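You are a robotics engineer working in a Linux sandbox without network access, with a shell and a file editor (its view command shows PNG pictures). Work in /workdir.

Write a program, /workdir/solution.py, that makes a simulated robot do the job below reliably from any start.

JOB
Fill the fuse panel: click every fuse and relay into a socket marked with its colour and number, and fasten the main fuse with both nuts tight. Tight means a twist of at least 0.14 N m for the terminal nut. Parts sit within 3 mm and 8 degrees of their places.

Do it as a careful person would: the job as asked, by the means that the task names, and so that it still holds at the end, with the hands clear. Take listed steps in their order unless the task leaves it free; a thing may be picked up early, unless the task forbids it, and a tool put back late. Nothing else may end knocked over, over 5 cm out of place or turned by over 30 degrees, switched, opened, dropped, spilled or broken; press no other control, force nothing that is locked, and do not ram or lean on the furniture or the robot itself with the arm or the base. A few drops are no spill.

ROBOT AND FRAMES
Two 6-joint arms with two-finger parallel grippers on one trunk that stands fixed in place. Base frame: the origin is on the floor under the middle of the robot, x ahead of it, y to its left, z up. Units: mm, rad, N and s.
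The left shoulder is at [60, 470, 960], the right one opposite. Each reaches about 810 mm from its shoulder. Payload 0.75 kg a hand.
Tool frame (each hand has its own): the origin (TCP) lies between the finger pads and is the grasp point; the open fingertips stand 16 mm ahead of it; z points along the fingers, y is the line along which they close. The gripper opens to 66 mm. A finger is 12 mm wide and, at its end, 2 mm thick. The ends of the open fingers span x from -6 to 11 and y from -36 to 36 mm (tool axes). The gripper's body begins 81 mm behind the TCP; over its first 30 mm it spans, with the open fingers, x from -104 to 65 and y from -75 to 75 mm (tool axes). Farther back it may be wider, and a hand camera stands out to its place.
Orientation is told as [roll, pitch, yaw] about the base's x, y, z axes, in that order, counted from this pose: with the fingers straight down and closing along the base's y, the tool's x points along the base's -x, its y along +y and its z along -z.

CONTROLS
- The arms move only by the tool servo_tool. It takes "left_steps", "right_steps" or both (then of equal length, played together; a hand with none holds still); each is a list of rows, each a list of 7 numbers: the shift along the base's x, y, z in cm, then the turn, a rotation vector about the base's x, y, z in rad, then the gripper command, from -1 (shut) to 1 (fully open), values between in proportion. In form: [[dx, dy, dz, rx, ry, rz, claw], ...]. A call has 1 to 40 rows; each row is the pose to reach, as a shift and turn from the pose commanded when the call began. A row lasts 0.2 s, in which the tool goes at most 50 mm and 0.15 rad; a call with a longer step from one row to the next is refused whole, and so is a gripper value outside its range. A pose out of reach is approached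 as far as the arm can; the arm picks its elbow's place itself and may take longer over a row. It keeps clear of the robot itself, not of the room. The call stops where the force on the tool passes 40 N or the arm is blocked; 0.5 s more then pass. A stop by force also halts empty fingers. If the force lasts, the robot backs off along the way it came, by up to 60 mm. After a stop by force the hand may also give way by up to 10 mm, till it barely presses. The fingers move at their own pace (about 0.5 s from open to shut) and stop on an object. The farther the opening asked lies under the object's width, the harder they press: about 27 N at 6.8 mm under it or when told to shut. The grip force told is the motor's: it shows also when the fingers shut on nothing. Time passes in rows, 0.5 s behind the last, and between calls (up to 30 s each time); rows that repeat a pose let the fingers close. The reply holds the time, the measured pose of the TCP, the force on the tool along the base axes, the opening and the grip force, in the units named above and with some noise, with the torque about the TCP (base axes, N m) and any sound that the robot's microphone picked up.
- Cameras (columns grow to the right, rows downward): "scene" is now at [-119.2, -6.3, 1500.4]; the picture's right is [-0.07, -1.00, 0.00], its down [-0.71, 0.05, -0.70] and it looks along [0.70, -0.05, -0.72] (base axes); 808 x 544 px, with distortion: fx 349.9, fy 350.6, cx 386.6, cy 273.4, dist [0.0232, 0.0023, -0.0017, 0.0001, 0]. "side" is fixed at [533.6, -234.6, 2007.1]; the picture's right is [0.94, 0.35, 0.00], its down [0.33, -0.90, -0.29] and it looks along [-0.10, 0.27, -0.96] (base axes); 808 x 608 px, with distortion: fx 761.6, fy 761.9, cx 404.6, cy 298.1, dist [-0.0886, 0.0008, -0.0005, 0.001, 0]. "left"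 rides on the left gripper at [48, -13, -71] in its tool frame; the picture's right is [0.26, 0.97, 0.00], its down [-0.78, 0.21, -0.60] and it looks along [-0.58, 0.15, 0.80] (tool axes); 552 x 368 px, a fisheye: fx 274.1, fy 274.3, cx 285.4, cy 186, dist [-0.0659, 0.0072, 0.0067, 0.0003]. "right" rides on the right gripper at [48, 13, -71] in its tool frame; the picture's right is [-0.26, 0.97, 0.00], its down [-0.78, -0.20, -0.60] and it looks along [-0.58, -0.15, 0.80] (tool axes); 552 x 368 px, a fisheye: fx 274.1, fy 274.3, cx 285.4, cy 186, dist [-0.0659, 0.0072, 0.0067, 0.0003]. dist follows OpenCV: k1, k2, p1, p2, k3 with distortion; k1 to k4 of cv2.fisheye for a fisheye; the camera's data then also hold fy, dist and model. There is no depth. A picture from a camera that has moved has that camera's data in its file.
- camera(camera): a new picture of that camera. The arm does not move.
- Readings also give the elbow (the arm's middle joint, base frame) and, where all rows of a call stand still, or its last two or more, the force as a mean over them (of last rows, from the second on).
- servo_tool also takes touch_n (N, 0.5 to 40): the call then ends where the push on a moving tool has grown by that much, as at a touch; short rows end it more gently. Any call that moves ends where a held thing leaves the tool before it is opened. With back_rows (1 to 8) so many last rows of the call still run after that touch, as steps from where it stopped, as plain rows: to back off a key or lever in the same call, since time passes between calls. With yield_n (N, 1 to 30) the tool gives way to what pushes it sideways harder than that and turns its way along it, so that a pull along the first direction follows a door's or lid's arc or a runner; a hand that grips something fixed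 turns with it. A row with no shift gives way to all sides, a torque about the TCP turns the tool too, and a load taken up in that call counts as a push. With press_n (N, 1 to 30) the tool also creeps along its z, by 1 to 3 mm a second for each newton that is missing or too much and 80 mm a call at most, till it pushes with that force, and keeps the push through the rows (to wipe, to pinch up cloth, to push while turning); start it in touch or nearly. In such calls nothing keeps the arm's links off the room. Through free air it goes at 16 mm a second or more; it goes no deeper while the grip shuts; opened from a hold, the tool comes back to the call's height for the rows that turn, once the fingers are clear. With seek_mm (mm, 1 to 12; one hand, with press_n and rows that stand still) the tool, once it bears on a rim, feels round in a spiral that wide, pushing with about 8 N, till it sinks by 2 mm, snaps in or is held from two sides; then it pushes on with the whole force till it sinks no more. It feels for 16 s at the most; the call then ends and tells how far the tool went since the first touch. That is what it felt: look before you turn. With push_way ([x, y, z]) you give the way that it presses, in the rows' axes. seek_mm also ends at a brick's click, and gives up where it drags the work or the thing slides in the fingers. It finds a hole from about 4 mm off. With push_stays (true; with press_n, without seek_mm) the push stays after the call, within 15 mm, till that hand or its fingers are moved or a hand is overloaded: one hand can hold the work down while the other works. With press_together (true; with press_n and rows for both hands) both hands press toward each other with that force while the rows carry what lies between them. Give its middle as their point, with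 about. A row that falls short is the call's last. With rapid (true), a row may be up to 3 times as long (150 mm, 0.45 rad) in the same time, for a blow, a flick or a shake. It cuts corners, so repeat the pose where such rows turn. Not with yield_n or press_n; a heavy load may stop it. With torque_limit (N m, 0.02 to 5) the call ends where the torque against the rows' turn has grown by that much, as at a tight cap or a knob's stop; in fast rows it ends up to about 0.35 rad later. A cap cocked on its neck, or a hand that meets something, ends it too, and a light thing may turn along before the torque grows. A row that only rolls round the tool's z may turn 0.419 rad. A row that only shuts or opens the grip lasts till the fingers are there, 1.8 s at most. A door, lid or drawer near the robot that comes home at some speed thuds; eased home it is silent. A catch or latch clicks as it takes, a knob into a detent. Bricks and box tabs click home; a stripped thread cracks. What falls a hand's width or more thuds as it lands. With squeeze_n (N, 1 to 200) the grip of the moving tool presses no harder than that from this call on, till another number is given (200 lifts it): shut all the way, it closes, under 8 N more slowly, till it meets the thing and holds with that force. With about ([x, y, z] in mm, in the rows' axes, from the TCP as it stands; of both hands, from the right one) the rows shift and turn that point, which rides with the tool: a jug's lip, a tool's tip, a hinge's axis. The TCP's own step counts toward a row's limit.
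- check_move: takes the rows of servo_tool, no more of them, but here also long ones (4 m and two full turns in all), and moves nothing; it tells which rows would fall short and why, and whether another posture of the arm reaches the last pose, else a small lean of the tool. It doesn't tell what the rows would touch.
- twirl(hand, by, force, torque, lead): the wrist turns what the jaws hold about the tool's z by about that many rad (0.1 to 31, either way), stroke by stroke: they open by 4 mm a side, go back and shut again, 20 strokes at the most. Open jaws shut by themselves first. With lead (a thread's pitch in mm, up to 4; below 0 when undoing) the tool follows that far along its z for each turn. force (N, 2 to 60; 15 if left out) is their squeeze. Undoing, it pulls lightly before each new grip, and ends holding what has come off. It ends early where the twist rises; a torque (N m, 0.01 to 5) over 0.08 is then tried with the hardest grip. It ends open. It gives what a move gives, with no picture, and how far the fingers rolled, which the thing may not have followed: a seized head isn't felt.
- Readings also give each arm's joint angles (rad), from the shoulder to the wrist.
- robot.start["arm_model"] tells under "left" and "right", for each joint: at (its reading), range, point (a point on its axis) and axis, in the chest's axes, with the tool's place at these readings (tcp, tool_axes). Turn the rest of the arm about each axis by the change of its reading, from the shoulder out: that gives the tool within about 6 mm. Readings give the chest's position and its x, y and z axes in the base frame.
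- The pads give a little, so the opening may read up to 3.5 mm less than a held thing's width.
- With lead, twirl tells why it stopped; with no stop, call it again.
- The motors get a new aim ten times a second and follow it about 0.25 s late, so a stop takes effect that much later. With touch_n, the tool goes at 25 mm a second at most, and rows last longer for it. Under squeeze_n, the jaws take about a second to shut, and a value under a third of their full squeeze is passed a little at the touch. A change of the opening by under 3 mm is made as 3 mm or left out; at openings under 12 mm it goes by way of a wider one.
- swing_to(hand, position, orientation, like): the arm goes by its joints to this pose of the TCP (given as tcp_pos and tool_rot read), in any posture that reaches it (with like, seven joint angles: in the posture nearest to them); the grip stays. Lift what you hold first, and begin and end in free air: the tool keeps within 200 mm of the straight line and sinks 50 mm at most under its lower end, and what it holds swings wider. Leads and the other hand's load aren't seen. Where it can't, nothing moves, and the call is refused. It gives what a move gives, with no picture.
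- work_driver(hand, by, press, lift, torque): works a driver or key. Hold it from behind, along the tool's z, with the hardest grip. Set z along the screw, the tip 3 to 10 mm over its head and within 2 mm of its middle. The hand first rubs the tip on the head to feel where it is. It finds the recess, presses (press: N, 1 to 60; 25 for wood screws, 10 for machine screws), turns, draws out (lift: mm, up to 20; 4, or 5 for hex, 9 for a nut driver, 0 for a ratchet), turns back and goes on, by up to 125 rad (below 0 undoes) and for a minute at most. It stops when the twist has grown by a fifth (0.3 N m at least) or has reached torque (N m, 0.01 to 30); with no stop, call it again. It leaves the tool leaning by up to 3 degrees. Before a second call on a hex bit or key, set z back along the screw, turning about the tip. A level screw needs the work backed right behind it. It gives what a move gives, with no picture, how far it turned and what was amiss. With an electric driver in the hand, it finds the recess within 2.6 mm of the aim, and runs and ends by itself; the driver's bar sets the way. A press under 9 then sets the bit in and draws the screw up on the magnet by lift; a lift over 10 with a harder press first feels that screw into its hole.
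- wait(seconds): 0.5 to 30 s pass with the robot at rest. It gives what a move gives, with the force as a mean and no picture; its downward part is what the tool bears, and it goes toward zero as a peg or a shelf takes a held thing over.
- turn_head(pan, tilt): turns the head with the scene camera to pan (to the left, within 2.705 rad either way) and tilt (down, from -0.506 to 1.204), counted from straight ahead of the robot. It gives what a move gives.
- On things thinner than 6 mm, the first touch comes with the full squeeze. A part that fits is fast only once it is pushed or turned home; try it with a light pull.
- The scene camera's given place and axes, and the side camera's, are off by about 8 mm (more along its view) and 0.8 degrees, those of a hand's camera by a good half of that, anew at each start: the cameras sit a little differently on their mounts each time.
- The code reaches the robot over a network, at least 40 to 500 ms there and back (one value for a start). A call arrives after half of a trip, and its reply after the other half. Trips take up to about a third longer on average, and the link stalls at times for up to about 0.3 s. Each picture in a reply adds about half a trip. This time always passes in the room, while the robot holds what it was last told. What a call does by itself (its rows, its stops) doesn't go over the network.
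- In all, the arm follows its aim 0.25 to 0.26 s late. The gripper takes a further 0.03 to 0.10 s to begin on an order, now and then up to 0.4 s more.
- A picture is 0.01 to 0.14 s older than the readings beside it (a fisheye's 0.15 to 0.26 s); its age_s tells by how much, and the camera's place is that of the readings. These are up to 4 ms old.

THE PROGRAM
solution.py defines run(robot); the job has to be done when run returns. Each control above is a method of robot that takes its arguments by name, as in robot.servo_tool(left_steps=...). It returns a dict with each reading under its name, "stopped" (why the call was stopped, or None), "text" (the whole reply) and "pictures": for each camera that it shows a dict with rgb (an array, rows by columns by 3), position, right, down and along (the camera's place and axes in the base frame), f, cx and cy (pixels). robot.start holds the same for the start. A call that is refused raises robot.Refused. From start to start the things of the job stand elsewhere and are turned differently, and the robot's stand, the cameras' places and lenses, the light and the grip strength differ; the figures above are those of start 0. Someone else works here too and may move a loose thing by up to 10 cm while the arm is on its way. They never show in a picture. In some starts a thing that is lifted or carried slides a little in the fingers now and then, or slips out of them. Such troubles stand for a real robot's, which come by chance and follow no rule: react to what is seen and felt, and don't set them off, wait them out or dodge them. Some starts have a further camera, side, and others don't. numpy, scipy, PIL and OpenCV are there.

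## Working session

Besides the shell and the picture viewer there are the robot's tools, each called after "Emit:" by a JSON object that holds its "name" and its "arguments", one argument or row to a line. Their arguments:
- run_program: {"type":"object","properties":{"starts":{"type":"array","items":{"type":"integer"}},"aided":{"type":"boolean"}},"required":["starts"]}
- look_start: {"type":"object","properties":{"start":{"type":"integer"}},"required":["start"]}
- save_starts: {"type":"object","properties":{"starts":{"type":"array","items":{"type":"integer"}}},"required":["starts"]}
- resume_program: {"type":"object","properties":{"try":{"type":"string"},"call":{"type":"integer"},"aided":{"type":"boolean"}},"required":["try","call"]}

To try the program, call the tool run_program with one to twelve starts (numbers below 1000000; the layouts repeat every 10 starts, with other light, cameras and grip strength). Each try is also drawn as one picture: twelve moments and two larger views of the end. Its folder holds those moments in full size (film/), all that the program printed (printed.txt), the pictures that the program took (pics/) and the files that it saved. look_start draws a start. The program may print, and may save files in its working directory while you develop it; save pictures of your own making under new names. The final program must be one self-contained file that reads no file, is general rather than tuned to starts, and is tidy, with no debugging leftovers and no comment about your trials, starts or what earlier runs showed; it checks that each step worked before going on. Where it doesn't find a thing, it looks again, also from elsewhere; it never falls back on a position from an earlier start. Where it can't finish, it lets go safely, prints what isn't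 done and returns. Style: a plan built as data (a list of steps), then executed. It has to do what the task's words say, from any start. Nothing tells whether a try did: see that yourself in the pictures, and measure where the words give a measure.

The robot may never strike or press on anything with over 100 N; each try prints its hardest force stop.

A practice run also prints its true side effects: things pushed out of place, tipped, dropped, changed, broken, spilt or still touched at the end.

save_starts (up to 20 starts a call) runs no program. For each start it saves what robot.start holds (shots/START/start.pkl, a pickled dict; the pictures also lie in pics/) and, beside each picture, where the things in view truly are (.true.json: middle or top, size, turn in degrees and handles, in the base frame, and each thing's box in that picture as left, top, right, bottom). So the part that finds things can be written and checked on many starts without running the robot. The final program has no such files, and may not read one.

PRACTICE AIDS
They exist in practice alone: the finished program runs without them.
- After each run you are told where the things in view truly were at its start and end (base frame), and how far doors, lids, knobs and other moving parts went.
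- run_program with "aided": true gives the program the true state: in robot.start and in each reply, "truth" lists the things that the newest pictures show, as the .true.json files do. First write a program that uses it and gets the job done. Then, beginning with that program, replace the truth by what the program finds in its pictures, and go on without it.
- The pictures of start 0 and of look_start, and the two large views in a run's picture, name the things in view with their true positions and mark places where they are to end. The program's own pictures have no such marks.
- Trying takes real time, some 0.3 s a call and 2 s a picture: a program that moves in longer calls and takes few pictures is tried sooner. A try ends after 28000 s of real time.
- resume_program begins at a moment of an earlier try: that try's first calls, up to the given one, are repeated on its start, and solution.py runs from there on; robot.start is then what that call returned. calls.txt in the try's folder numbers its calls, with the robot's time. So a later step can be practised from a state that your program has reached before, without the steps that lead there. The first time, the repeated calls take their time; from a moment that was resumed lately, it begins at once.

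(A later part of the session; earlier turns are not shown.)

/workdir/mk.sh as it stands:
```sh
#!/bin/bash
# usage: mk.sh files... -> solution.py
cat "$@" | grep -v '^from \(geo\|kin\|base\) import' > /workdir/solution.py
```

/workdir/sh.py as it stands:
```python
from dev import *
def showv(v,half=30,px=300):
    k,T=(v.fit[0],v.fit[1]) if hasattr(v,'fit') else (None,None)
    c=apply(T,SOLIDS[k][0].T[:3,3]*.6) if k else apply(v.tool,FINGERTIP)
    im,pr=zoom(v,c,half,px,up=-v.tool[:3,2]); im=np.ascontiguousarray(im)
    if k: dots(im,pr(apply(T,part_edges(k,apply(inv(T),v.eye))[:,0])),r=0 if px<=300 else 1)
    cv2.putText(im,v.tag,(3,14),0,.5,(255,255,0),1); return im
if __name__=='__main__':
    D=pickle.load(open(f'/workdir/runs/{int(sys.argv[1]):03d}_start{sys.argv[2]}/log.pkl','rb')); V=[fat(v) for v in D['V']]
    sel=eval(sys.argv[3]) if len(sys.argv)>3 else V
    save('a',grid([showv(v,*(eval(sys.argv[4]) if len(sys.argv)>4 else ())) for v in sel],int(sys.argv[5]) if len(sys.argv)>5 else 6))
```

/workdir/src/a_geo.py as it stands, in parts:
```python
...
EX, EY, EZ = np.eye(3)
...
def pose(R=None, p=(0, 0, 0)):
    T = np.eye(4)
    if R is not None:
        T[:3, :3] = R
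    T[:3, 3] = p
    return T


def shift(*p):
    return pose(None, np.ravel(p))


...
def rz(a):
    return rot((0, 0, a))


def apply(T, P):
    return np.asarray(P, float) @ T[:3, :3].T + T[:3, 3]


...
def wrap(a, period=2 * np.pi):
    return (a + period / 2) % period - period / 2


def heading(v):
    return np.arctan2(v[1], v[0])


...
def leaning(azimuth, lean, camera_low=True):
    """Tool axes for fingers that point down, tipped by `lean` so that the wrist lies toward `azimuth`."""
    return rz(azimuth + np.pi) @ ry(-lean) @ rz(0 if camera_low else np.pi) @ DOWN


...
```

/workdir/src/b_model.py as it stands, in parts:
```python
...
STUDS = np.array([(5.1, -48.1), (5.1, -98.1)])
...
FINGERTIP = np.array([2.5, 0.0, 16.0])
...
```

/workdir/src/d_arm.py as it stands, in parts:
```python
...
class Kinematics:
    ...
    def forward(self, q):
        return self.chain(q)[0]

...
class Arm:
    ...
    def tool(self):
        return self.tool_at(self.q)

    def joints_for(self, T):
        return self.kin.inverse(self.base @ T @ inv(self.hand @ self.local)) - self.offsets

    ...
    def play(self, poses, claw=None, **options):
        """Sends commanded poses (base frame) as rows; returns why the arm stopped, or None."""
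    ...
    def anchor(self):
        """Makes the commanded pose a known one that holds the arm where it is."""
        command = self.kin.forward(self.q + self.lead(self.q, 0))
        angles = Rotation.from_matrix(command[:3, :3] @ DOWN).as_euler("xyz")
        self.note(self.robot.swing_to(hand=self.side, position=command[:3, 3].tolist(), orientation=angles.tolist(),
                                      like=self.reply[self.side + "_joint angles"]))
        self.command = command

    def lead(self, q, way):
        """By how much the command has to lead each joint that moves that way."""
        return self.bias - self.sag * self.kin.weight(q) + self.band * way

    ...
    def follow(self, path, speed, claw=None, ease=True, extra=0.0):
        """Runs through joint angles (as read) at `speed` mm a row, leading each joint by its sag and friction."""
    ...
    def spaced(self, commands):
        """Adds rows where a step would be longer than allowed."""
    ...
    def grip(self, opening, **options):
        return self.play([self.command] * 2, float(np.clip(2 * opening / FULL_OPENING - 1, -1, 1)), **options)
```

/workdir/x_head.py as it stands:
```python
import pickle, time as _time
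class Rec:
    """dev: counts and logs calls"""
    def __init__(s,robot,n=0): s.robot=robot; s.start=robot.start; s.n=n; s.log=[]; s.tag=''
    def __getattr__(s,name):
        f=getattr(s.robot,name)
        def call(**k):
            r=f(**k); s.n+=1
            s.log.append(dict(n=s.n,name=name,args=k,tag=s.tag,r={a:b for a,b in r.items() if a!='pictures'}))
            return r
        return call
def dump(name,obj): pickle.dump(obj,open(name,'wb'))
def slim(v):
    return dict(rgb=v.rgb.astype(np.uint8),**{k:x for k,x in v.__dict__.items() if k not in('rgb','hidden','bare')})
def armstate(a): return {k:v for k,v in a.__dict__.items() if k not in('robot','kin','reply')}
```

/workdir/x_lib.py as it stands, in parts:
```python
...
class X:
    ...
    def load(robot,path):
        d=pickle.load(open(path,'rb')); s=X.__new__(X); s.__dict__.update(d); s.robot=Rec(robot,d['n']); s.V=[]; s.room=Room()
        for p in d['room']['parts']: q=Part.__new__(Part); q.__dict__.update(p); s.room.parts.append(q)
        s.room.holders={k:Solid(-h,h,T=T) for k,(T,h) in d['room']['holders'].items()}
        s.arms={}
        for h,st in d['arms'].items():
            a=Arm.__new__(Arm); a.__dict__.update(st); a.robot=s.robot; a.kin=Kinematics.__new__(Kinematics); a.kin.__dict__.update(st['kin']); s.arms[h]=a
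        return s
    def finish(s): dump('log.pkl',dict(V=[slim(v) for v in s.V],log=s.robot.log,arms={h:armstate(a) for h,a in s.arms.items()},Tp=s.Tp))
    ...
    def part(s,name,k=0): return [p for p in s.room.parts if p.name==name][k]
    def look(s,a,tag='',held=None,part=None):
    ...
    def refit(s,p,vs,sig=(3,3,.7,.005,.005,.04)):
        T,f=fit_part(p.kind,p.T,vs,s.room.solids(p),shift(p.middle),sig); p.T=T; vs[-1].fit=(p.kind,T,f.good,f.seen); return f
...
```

```bash
cd /workdir && head -8 runs/010_start8/printed.txt; python sh.py 10 8 "V[::2]+V[-1:]" "(22,300)" 4
```

```text
wait [ 1.8 -0.7  0.6] [-1.82 -2.12  0.52]
anchor [0.  0.  0.1] [-4.9 -2.5 -1. ] 1.0999999999999943 None
  leave [0.8 0.4 1.8]
[np.float64(19.0), np.float64(33.0), np.float64(18.0)]
0 12.6 [-1.9  0.2 -4.2] [-1.  -0.3 -5.3] 18.7 18.7 [-2. 12. -3.] [ -9. -15.  -2.] [0.22, 0.12, 0.11] 
1 12.6 [0.3 0.1 1.1] [ 1.7 -0.   0.5] 18.3 18.3 [ 7. -0. -4.] [ -8. -14.   1.] [0.09, -0.09, 0.14] 
2 12.2 [0.7 1.8 2.5] [ 1.3 -0.5  1.4] 18.3 18.3 [ 7. -3. -3.] [ -8. -14.   2.] [0.12, 0.01, 0.09] 
3 12.2 [0.7 0.  1.4] [ 1.3 -0.9  1.3] 18.7 18.7 [ 8. -2. -1.] [ -7. -14.   1.] [0.07, 0.11, 0.14] 
```

View /workdir/v/a.png

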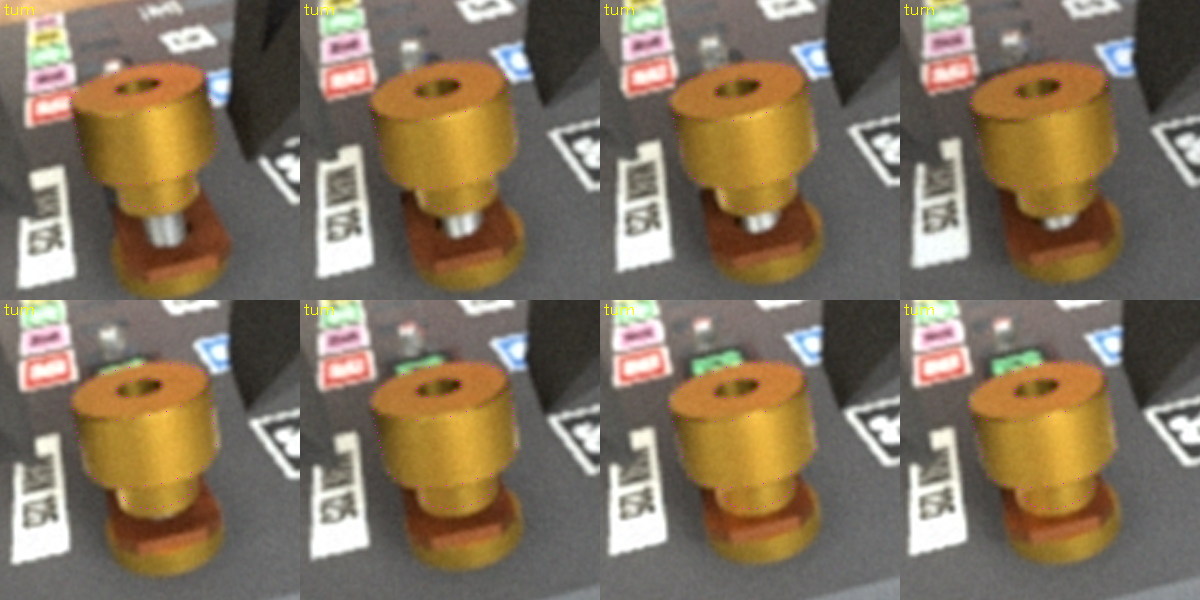

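```bash
cd /workdir
cat > e11.py <<'E'
def run(robot):
    x=X.load(robot,'/workdir/runs/010_start8/c4.pkl'); a=x.arms['right']; p=x.part('brass nut'); az=x.az; robot=x.robot; z=x.z
    try:
        G=pose(leaning(0,.68,True)); G[:3,3]=np.array([0,0,11.5])-G[:3,:3]@(FINGERTIP-2*EZ); d=.75
        at=lambda phi,z=z: shift(*STUDS[1],z)@pose(rz(az+phi))@G
        def mz():
            r=(a.base@a.tool)[:3,3]-apply(a.base,(*STUDS[1],z+11)); return round(a.reply['right_moment'][2]+np.cross(r,a.reply['right_contact_force'])[2]/1e3,2)
        ang=lambda: round(wrap(heading(-a.tool[:3,2])-az),2)
        for shut in(0,1):
            a.grip(0 if shut else 31); o=[]
            for f in np.arange(d,-d+.1,-.15): a.follow([a.joints_for(at(f-u)) for u in(.05,.1,.15)],16,ease=False); o.append((a.reply['right_moment'][2],float(mz())))
            print(shut,o); a.grip(31); a.follow([a.joints_for(at(f)) for f in np.linspace(-d,d,12)],26)
        for lim in(.1,.15,.2,.25,.3,.4):
            a.grip(0); a.follow([a.joints_for(at(d-u)) for u in(.0,.01)],16,ease=False)
            fs=np.arange(d-.04,-d,-.04); qs=[a.joints_for(at(f)) for f in fs]; way=np.sign(np.diff([a.q]+qs,axis=0))
            st=a.play(a.spaced([a.kin.forward(q+a.lead(q,w)) for q,w in zip(qs,way)]),torque_limit=lim)
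            print(lim,ang(),mz(),a.reply['right_moment'],(st or '')[:90],a.reply.get('heard'),a.opening); f0=ang(); a.anchor()
            a.grip(31); a.follow([a.joints_for(at(f)) for f in np.linspace(f0,d,12)],26)
        v=x.look(a,'turn'); p.T=shift(*STUDS[1],z); f=x.refit(p,[v],(.7,.7,1.5,.02,.02,.001)); print(p.T[2,3])
    finally: x.finish()
E
./mk.sh src/*.py x_head.py x_lib.py e11.py; tail -1 runs/010_start8/calls.txt
```

```text
205 458.3 s servo_tool
```

Emit:
{"name": "resume_program", "arguments": {
  "try": "010_start8",
  "call": 205,
  "aided": true
}}

```text
start 8: the program ran to its end; ended at 593 s after 63 calls; force stops 0; side effects: none; picture: runs/011_start8/film.png
truly, at the start (base frame, mm): main fuse middle [430.0, 329.0, 826.0], turned 101.0 degrees; green blade fuse middle [431.0, 458.0, 804.0], turned -13.0 degrees; yellow blade fuse middle [369.0, 473.0, 804.0], turned -131.0 degrees; blue blade fuse middle [548.0, 471.0, 804.0], turned -64.0 degrees; orange blade fuse middle [615.0, 216.0, 804.0], turned -20.0 degrees; yellow blade fuse middle [489.0, 475.0, 804.0], turned -138.0 degrees; red blade fuse middle [610.0, 371.0, 804.0], turned 171.0 degrees; green blade fuse middle [595.0, 263.0, 804.0], turned -128.0 degrees; orange blade fuse middle [358.0, 192.0, 804.0], turned 83.0 degrees; pink cartridge fuse middle [488.0, -29.0, 819.0], turned -90.0 degrees; yellow cartridge fuse middle [541.0, -126.0, 819.0], turned -90.0 degrees; green cartridge fuse middle [434.0, -77.0, 819.0], turned -90.0 degrees; pink cartridge fuse middle [487.0, -125.0, 819.0], turned -90.0 degrees; red cartridge fuse middle [542.0, -30.0, 819.0], turned -90.0 degrees; black relay middle [433.0, -125.0, 825.0], turned -90.0 degrees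; white relay middle [542.0, -78.0, 825.0], turned -90.0 degrees
truly, at the end (base frame, mm): main fuse middle [480.0, 51.0, 840.0], turned -87.0 degrees; green blade fuse middle [431.0, 458.0, 804.0], turned -13.0 degrees; yellow blade fuse middle [369.0, 473.0, 804.0], turned -131.0 degrees; blue blade fuse middle [548.0, 471.0, 804.0], turned -64.0 degrees; orange blade fuse middle [615.0, 216.0, 804.0], turned -20.0 degrees; yellow blade fuse middle [489.0, 475.0, 804.0], turned -138.0 degrees; red blade fuse middle [610.0, 371.0, 804.0], turned 171.0 degrees; green blade fuse middle [595.0, 263.0, 804.0], turned -128.0 degrees; orange blade fuse middle [358.0, 192.0, 804.0], turned 83.0 degrees; pink cartridge fuse middle [488.0, -29.0, 819.0], turned -90.0 degrees; yellow cartridge fuse middle [541.0, -126.0, 819.0], turned -90.0 degrees; green cartridge fuse middle [434.0, -77.0, 819.0], turned -90.0 degrees; pink cartridge fuse middle [487.0, -125.0, 819.0], turned -90.0 degrees; red cartridge fuse middle [542.0, -30.0, 819.0], turned -90.0 degrees; black relay middle [433.0, -125.0, 825.0], turned -90.0 degrees; white relay middle [542.0, -78.0, 825.0], turned -96.0 degrees
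0 [(0.11, 0.17), (0.09, 0.14), (0.14, 0.17), (0.1, 0.12), (0.07, 0.05), (0.08, 0.11), (0.12, 0.19), (0.1, 0.21), (0.2, 0.38), (0.19, 0.44)]
1 [(0.27, 0.36), (0.22, 0.29), (0.27, 0.32), (0.33, 0.36), (0.09, 0.11), (0.07, 0.08), (0.31, 0.33), (0.28, 0.32), (0.2, 0.25), (0.21, 0.27)]
0.1 -0.74 0.1 [-0.25, 0.08, 0.09]  None 18.7
0.15 -0.27 0.03 [-0.12, 0.2, 0.02] stopped in row 27 (right hand): the torque grew by the amount asked; the commanded pose is None 18.3
0.2 -0.29 -0.08 [-0.09, 0.22, -0.1] stopped in row 28 (right hand): the torque grew by the amount asked; the commanded pose is None 18.3
0.25 -0.31 -0.13 [-0.06, 0.2, -0.14] stopped in row 28 (right hand): the torque grew by the amount asked; the commanded pose is None 18.3
0.3 -0.29 0.04 [0.21, 0.16, 0.05] stopped in row 27 (right hand): the torque grew by the amount asked; the commanded pose is None 18.7
0.4 -0.12 -0.03 [-0.07, 0.03, -0.05] stopped in row 22 (right hand): the held thing left the tool; the commanded pose is now th None 0.0
4.919003360467226
```

```bash
cd /workdir; ls; wc -l src/*.py x_*.py dev.py sh.py e*.py
```

```text
cal.pkl
cal.py
cam.py
dev.py
e10.py
e11.py
e2.py
e3.py
e5.py
e6.py
e8.py
e9.py
exp_head.py
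fing.pkl
fing.py
fit.py
fr.py
fr2.py
geo.py
kin.py
mk.sh
mos.py
mos2.py
mos3.py
pan.pkl
pan.py
pan2.py
pics
runs
sh.py
shots
sight.pkl
solution.py
src
start0
t1.py
t2.py
t3.py
t4.py
t5.py
t6.py
t7.py
t8.py
t9.py
v
x_head.py
x_lib.py
  102 src/a_geo.py
   85 src/b_model.py
  172 src/c_view.py
  252 src/d_arm.py
   72 src/e_panel.py
  109 src/f_room.py
  136 src/g_plan.py
   25 src/h_look.py
   15 x_head.py
  117 x_lib.py
   53 dev.py
   11 sh.py
   20 e10.py
   20 e11.py
   38 e2.py
   47 e3.py
   53 e5.py
   18 e6.py
   16 e8.py
   24 e9.py
    1 exp_head.py
 1386 total
```

```bash
cd /workdir; cat src/a_geo.py src/b_model.py src/c_view.py
```

```text
import itertools

import cv2
import numpy as np
from scipy import ndimage
from scipy.optimize import least_squares
from scipy.spatial.transform import Rotation

# ----------------------------------------------------------------------------------------------
# Geometry. Poses are 4 x 4 matrices. "World" is the panel's frame: its origin is the middle of
# the panel's top, x runs from the blade row to the relay row, z is up. Units: mm, rad, N.
# ----------------------------------------------------------------------------------------------

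EX, EY, EZ = np.eye(3)
DOWN = np.diag([-1.0, 1.0, -1.0])
norm = np.linalg.norm


def pose(R=None, p=(0, 0, 0)):
    T = np.eye(4)
    if R is not None:
        T[:3, :3] = R
    T[:3, 3] = p
    return T


def shift(*p):
    return pose(None, np.ravel(p))


def inv(T):
    return pose(T[:3, :3].T, -T[:3, :3].T @ T[:3, 3])


def rot(vector):
    return cv2.Rodrigues(np.asarray(vector, float))[0]


def rotvec(R):
    return Rotation.from_matrix(R[:3, :3]).as_rotvec()


def rx(a):
    return rot((a, 0, 0))


def ry(a):
    return rot((0, a, 0))


def rz(a):
    return rot((0, 0, a))


def apply(T, P):
    return np.asarray(P, float) @ T[:3, :3].T + T[:3, 3]


def twist(x):
    return pose(rot(x[3:6]), x[:3])


def untwist(T):
    return np.r_[T[:3, 3], rotvec(T)]


def adjoint(T):
    """Takes a small motion (shift, turn) from a frame to the frame that this one has the pose T in."""
    R = T[:3, :3]
    return np.block([[R, np.cross(T[:3, 3], R.T).T], [0 * R, R]])


def blend(A, B, t):
    return pose(A[:3, :3] @ rot(t * rotvec(A[:3, :3].T @ B[:3, :3])), A[:3, 3] * (1 - t) + B[:3, 3] * t)


def unit(v):
    return np.asarray(v, float) / (norm(v, axis=-1, keepdims=True) + 1e-12)


def wrap(a, period=2 * np.pi):
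    return (a + period / 2) % period - period / 2


def heading(v):
    return np.arctan2(v[1], v[0])


def nearest_rotation(M):
    u, _, vt = np.linalg.svd(np.asarray(M, float))
    return u @ vt


def leaning(azimuth, lean, camera_low=True):
    """Tool axes for fingers that point down, tipped by `lean` so that the wrist lies toward `azimuth`."""
    return rz(azimuth + np.pi) @ ry(-lean) @ rz(0 if camera_low else np.pi) @ DOWN


class Trouble(Exception):
    """A step did not come off; the text says what was seen or felt."""


# ----------------------------------------------------------------------------------------------
# Dimensions of the panel, the parts and the gripper.
# ----------------------------------------------------------------------------------------------

BENCH = -30.0
HOLDER_TOP = -11.0
PANEL_SIZE = (168.0, 248.0)

# Size of each body. A part's own frame has its origin under the middle of the body, as it is fitted.
BODY = {"blade": (29.0, 9.0, 21.5), "cartridge": (15.0, 12.0, 28.0), "relay": (26.0, 22.0, 24.0),
        "main": (17.0, 25.0, 14.0), "nut": (18.0, 18.0, 14.0)}
PINS = {"blade": 12.5, "cartridge": 0.0, "relay": 12.0, "main": 0.0, "nut": 0.0}
POCKET = {"blade": 7.0, "cartridge": 11.0, "relay": 3.0}

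# Kind, socket middle and label middle.
SOCKETS = ([("blade", (-47.6, 105.25 - 29 * i), (-72.0, 105.3 - 29 * i)) for i in range(8)]
           + [("cartridge", (7.25, 107.7 - 29 * i), (-11.2, 107.7 - 29 * i)) for i in range(5)]
           + [("relay", (59.15, 84.7 - 54 * i), (36.17, 84.65 - 54 * i)) for i in range(4)])
LABELS = [(*label, 15.1, 24.1) for _, _, label in SOCKETS] + [(-14.7, -73.0, 9.1, 44.1)]
STUDS = np.array([(5.1, -48.1), (5.1, -98.1)])
STUD_TOP, COLLAR_TOP = 20.0, 4.0

# Sections of a finger along the tool's z: z, x from, x to, y from, y to (y outward from the tip's face).
FINGER = np.array([(16, -2.5, 7.5, 0.0, 1.7), (-20, -15.7, 15.0, 3.7, 17.3), (-40, -23.0, 20.0, 5.8, 25.0),
                   (-47, -26.0, 29.0, 6.0, 27.0), (-60, -29.0, 31.0, 6.0, 28.0), (-81, -21.0, 23.0, 6.0, 28.0)])
FINGERTIP = np.array([2.5, 0.0, 16.0])
FULL_OPENING = 66.0


def lines(spec):
    """Turns (from, to, outward, count) into an array of (point, tangent, outward) along edges."""
    out = []
    for a, b, outward, count in spec:
        a, b = np.array(a, float), np.array(b, float)
        out += [[a + (b - a) * (i + 0.5) / count, unit(b - a), outward] for i in range(count)]
    return np.array(out, float).reshape(-1, 3, 3)


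def moved(T, edges):
    return np.stack([apply(T, edges[:, 0]), edges[:, 1] @ T[:3, :3].T, edges[:, 2] @ T[:3, :3].T], 1)


def rectangle(x, y, length, width, sign=1):
    spec = []
    for s in (-1, 1):
        u, v = x + s * length / 2, y + s * width / 2
        spec.append(((u, y - 0.4 * width, 0), (u, y + 0.4 * width, 0), (s * sign, 0, 0), max(2, round(width / 4))))
        spec.append(((x - 0.4 * length, v, 0), (x + 0.4 * length, v, 0), (0, s * sign, 0), max(2, round(length / 4))))
    return lines(spec)


def circle(x, y, z, radius, count):
    """Edge points of a level circle; a negative radius makes it a hole."""
    a = np.arange(count) * 2 * np.pi / count
    out = np.c_[np.cos(a), np.sin(a), 0 * a]
    return np.stack([(x, y, z) + radius * out, np.cross(EZ, out), out], 1)


LABEL_EDGES = np.concatenate([rectangle(*label) for label in LABELS])
SOCKET_EDGES = [rectangle(*middle, BODY[kind][0] + 0.55, BODY[kind][1] + 0.55, -1) for kind, middle, _ in SOCKETS]


def finger_edges(opening):
    """The straight edges of both fingers that outline them for the hand's camera."""
    spec = []
    for s in (-1, 1):
        y = s * (opening / 2 + 0.05)
        near, far = np.array([7.43, y, 16.0]), np.array([-2.41, y, 16.0])
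        outer = near + s * 1.6 * EY
        back, front = np.array([-0.366, s * 0.104, -1]), np.array([0.205, s * 0.433, -1])
        spec += [(far + 2 * back, far + 50 * back, (0, -s, 0), 14),
                 (outer + 2 * front, outer + 30 * front, (0, s, 0.3), 12),
                 (near - 2 * EX, far + 1.5 * EX, (0, -s, 0), 6)]
    return lines(spec)


def finger_points(opening, heights, across=2):
    """Points on the outline of the fingers: array of (finger, height, point, xyz)."""
    x0, x1, y0, y1 = (np.interp(-heights, -FINGER[:, 0], FINGER[:, k])[:, None] for k in range(1, 5))
    t = np.linspace(0, 1, across)
    u, v = np.r_[t, t, 0, 1], np.r_[0 * t, 0 * t + 1, 0.5, 0.5]
    x, y = x0 + (x1 - x0) * u, opening / 2 + y0 + (y1 - y0) * v
    return np.array([np.stack([x, s * y, heights[:, None] + 0 * x], -1) for s in (-1, 1)])


# ----------------------------------------------------------------------------------------------
# Pictures, and fitting of edge models to them.
# ----------------------------------------------------------------------------------------------

def sample(image, uv):
    """The image at these pixels; NaN outside it."""
    flat = uv.astype(np.float32).reshape(-1, uv.shape[-2], 2)
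    values = cv2.remap(image, flat[..., 0], flat[..., 1], cv2.INTER_LINEAR, borderValue=(np.nan,) * 4)
    return values.reshape(uv.shape[:-1] + image.shape[2:])


class View:
    """One picture with its lens. `given` is the camera's pose as told, `T` takes world points to its axes."""

    def __init__(self, picture):
        self.rgb = np.asarray(picture["rgb"], np.float32)
        axes = np.array([picture["right"], picture["down"], picture["along"]], float).T
        self.given = pose(nearest_rotation(axes), picture["position"])
        self.f = np.array([picture["f"], picture.get("fy", picture["f"])], float)
        self.c = np.array([picture["cx"], picture["cy"]], float)
        self.k = np.r_[np.asarray(picture.get("dist", ()), float), np.zeros(5)]
        self.fisheye = picture.get("model") == "fisheye"
        self.T = inv(self.given)
        self.hidden = np.zeros(self.rgb.shape[:2], bool)
        if self.fisheye:
            rows, columns = np.indices(self.hidden.shape)
            self.hidden = np.hypot(columns - self.c[0], rows - self.c[1]) > 0.99 * self.f[0]

    @property
    def eye(self):
        return inv(self.T)[:3, 3]

    def project(self, P):
        """Pixels of points in the camera's axes."""
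        x, y, z, k = P[..., 0], P[..., 1], P[..., 2], self.k
        if self.fisheye:
            r = np.hypot(x, y) + 1e-9
            angle = np.arctan2(r, z)
            t = np.minimum(angle * angle, 2.5)
            gain = angle * (1 + t * (k[0] + t * (k[1] + t * (k[2] + t * k[3])))) / r
            u, v = gain * x, gain * y
        else:
            x, y = x / np.maximum(z, 1), y / np.maximum(z, 1)
            r2 = np.minimum(x * x + y * y, 4.0)
            gain = 1 + r2 * (k[0] + r2 * (k[1] + r2 * k[4]))
            u = x * gain + 2 * k[2] * x * y + k[3] * (r2 + 2 * x * x)
            v = y * gain + k[2] * (r2 + 2 * y * y) + 2 * k[3] * x * y
        return np.stack([u, v], -1) * self.f + self.c

    def pixels(self, P):
        return self.project(apply(self.T, P))

    def cover(self, corners, grow=2):
        """Mask of the convex body with these corners (camera's axes)."""
        t = np.linspace(0, 1, 5)[:, None, None, None]
        points = (corners[None, :, None] * t + corners[None, None] * (1 - t)).reshape(-1, 3)
        mask = np.zeros(self.hidden.shape, np.uint8)
        hull = cv2.convexHull(self.project(points).round().astype(np.int32))
        cv2.fillConvexPoly(mask, hull, 1)
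        if grow:
            cv2.polylines(mask, [hull], True, 1, 2 * grow + 1)
        return mask > 0

    def feature(self, values, blur=0.6, hide=None):
        """A smoothed feature image with NaN where something is in the way."""
        image = cv2.GaussianBlur(values, (0, 0), blur)
        image[self.hidden if hide is None else self.hidden | hide] = np.nan
        return image

    def grey(self, blur=0.6, hide=None):
        return self.feature(np.sqrt(self.rgb.mean(2) + 8), blur, hide)

    def colour(self, blur=0.6, hide=None):
        return self.feature(np.sqrt(self.rgb + 8), blur, hide)


def ground(xs, ys, z):
    x, y = np.meshgrid(xs, ys, indexing="ij")
    return np.stack([x, y, np.full(x.shape, float(z))], -1)


def normals(view, T, edges):
    """Pixels of the edge points and their outward normals in the picture."""
    P = apply(T, edges[:, 0])
    at = view.project(P)
    along = view.project(P + 0.1 * edges[:, 1] @ T[:3, :3].T) - at
    out = view.project(P + 0.1 * edges[:, 2] @ T[:3, :3].T) - at
    n = unit(along[:, ::-1] * (1, -1))
    return at, n * np.where((n * out).sum(1) < 0, -1, 1)[:, None]


def find_steps(image, at, n, reach):
    """Offset and height of the clearest step along each normal: a fall in a one-channel image, else any change."""
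    s = np.arange(-reach - 1, reach + 1.01, 0.5)
    values = sample(image, at[:, None] + n[:, None] * s[None, :, None])
    step = values[:, :-2] - values[:, 2:]
    if step.ndim == 3:
        step = norm(step, axis=2) / np.sqrt(step.shape[2])
    seen = np.isfinite(step).all(1)
    step = np.nan_to_num(step)
    inner = step[:, 1:-1]
    peak = (inner >= step[:, :-2]) & (inner >= step[:, 2:])
    i = (inner * peak * np.exp(-0.5 * (s[2:-2] / reach) ** 2)).argmax(1) + 1
    k = np.arange(len(i))
    low, top, high = step[k, i - 1], step[k, i], step[k, i + 1]
    offset = s[1:-1][i] + 0.5 * np.clip(0.5 * (low - high) / np.minimum(low - 2 * top + high, -1e-6), -1, 1)
    return offset, np.where(seen, top * peak[k, i - 1], np.nan)


class Fit:
    """Result of `align`: correction X, its information matrix, and how many edge points bear it out."""

    def __init__(self, X, information, good, seen):
        self.X, self.information, self.good, self.seen = X, information, good, seen
        self.support = good / max(seen, 1)


def align(sights, sigma, X=None, reaches=(4, 2.5, 1.5, 1.5), floor=0.35):
    """Finds the small motion X that lays models on pictures. A sight is (view, image, T, edges), seen at T @ X."""
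    X = np.eye(4) if X is None else X
    prior = np.diag(np.r_[1 / np.asarray(sigma, float) ** 2, 1 / 0.25 ** 2])
    swell = 0.0
    for reach in reaches:
        found, seen = [], 0
        for view, image, T, edges in sights:
            at, n = normals(view, T @ X, edges)
            offset, height = find_steps(image, at, n, reach)
            ok = np.nan_to_num(height) > floor
            seen += np.isfinite(height).sum()
            found.append((view, T, edges[ok, 0], (at + n * offset[:, None])[ok], n[ok], height[ok]))
        for _ in range(3):
            rows, misses, weights = [], [], []
            for view, T, P, target, n, height in found:
                Q = apply(T @ X, P)
                at = view.project(Q)
                G = np.stack([((view.project(Q + 0.01 * d) - at) * n).sum(1) / 0.01 for d in (T @ X)[:3, :3].T], 1)
                rows.append(np.c_[G, np.cross(P, G), np.ones(len(P))])
                misses.append(((at - target) * n).sum(1) + swell)
                weights.append(np.minimum(1, height / (3 * floor)))
            J, miss = np.concatenate(rows), np.concatenate(misses)
            w = np.concatenate(weights) / (1 + (4 * miss / reach) ** 2) / 0.45 ** 2
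            H = J.T @ (J * w[:, None])
            step = -np.linalg.solve(H + prior, J.T @ (w * miss) + prior @ np.r_[untwist(X), swell])
            X, swell = X @ twist(step), swell + step[6]
    information = H[:6, :6] - np.outer(H[:6, 6], H[:6, 6]) / (H[6, 6] + prior[6, 6])
    return Fit(X, information, int((np.abs(miss) < 0.8).sum()), int(seen))


def search(sights, sigma, seed=0, gap=2.0, cap=2.5, first=2500):
    """Wide search for the motion that gives most contrast across the edges; a start for `align`."""
    rng = np.random.default_rng(seed)
    sigma = np.asarray(sigma, float)
    outward = [normals(view, T, edges)[1] for view, _, T, edges in sights]
    best, spread = np.zeros(6), np.eye(6)
    for turn in range(7):
        tries = best + rng.normal(size=(first if turn == 0 else 400, 6)) @ spread.T
        tries[0] = best
        R = Rotation.from_rotvec(tries[:, 3:] * sigma[3:]).as_matrix()
        score = -0.5 * cap * (tries ** 2).sum(1)
        for (view, image, T, edges), n in zip(sights, outward):
            at = view.project(apply(T, edges[:, 0] @ R.transpose(0, 2, 1) + (tries[:, :3] * sigma[:3])[:, None]))
            half = n * gap * (1.3 - 0.1 * turn)
            step = sample(image, at - half) - sample(image, at + half)
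            if step.ndim == 3:
                step = norm(step, axis=2) / np.sqrt(step.shape[2])
            score += np.nan_to_num(np.clip(step, -cap, cap), nan=0.2 * cap).sum(1)
        top = tries[np.argsort(-score)[:20]]
        best = top[0]
        spread = np.linalg.cholesky(0.7 * (top - best).T @ (top - best) / len(top) + 0.1 * spread @ spread.T)
    return twist(best * sigma)
```

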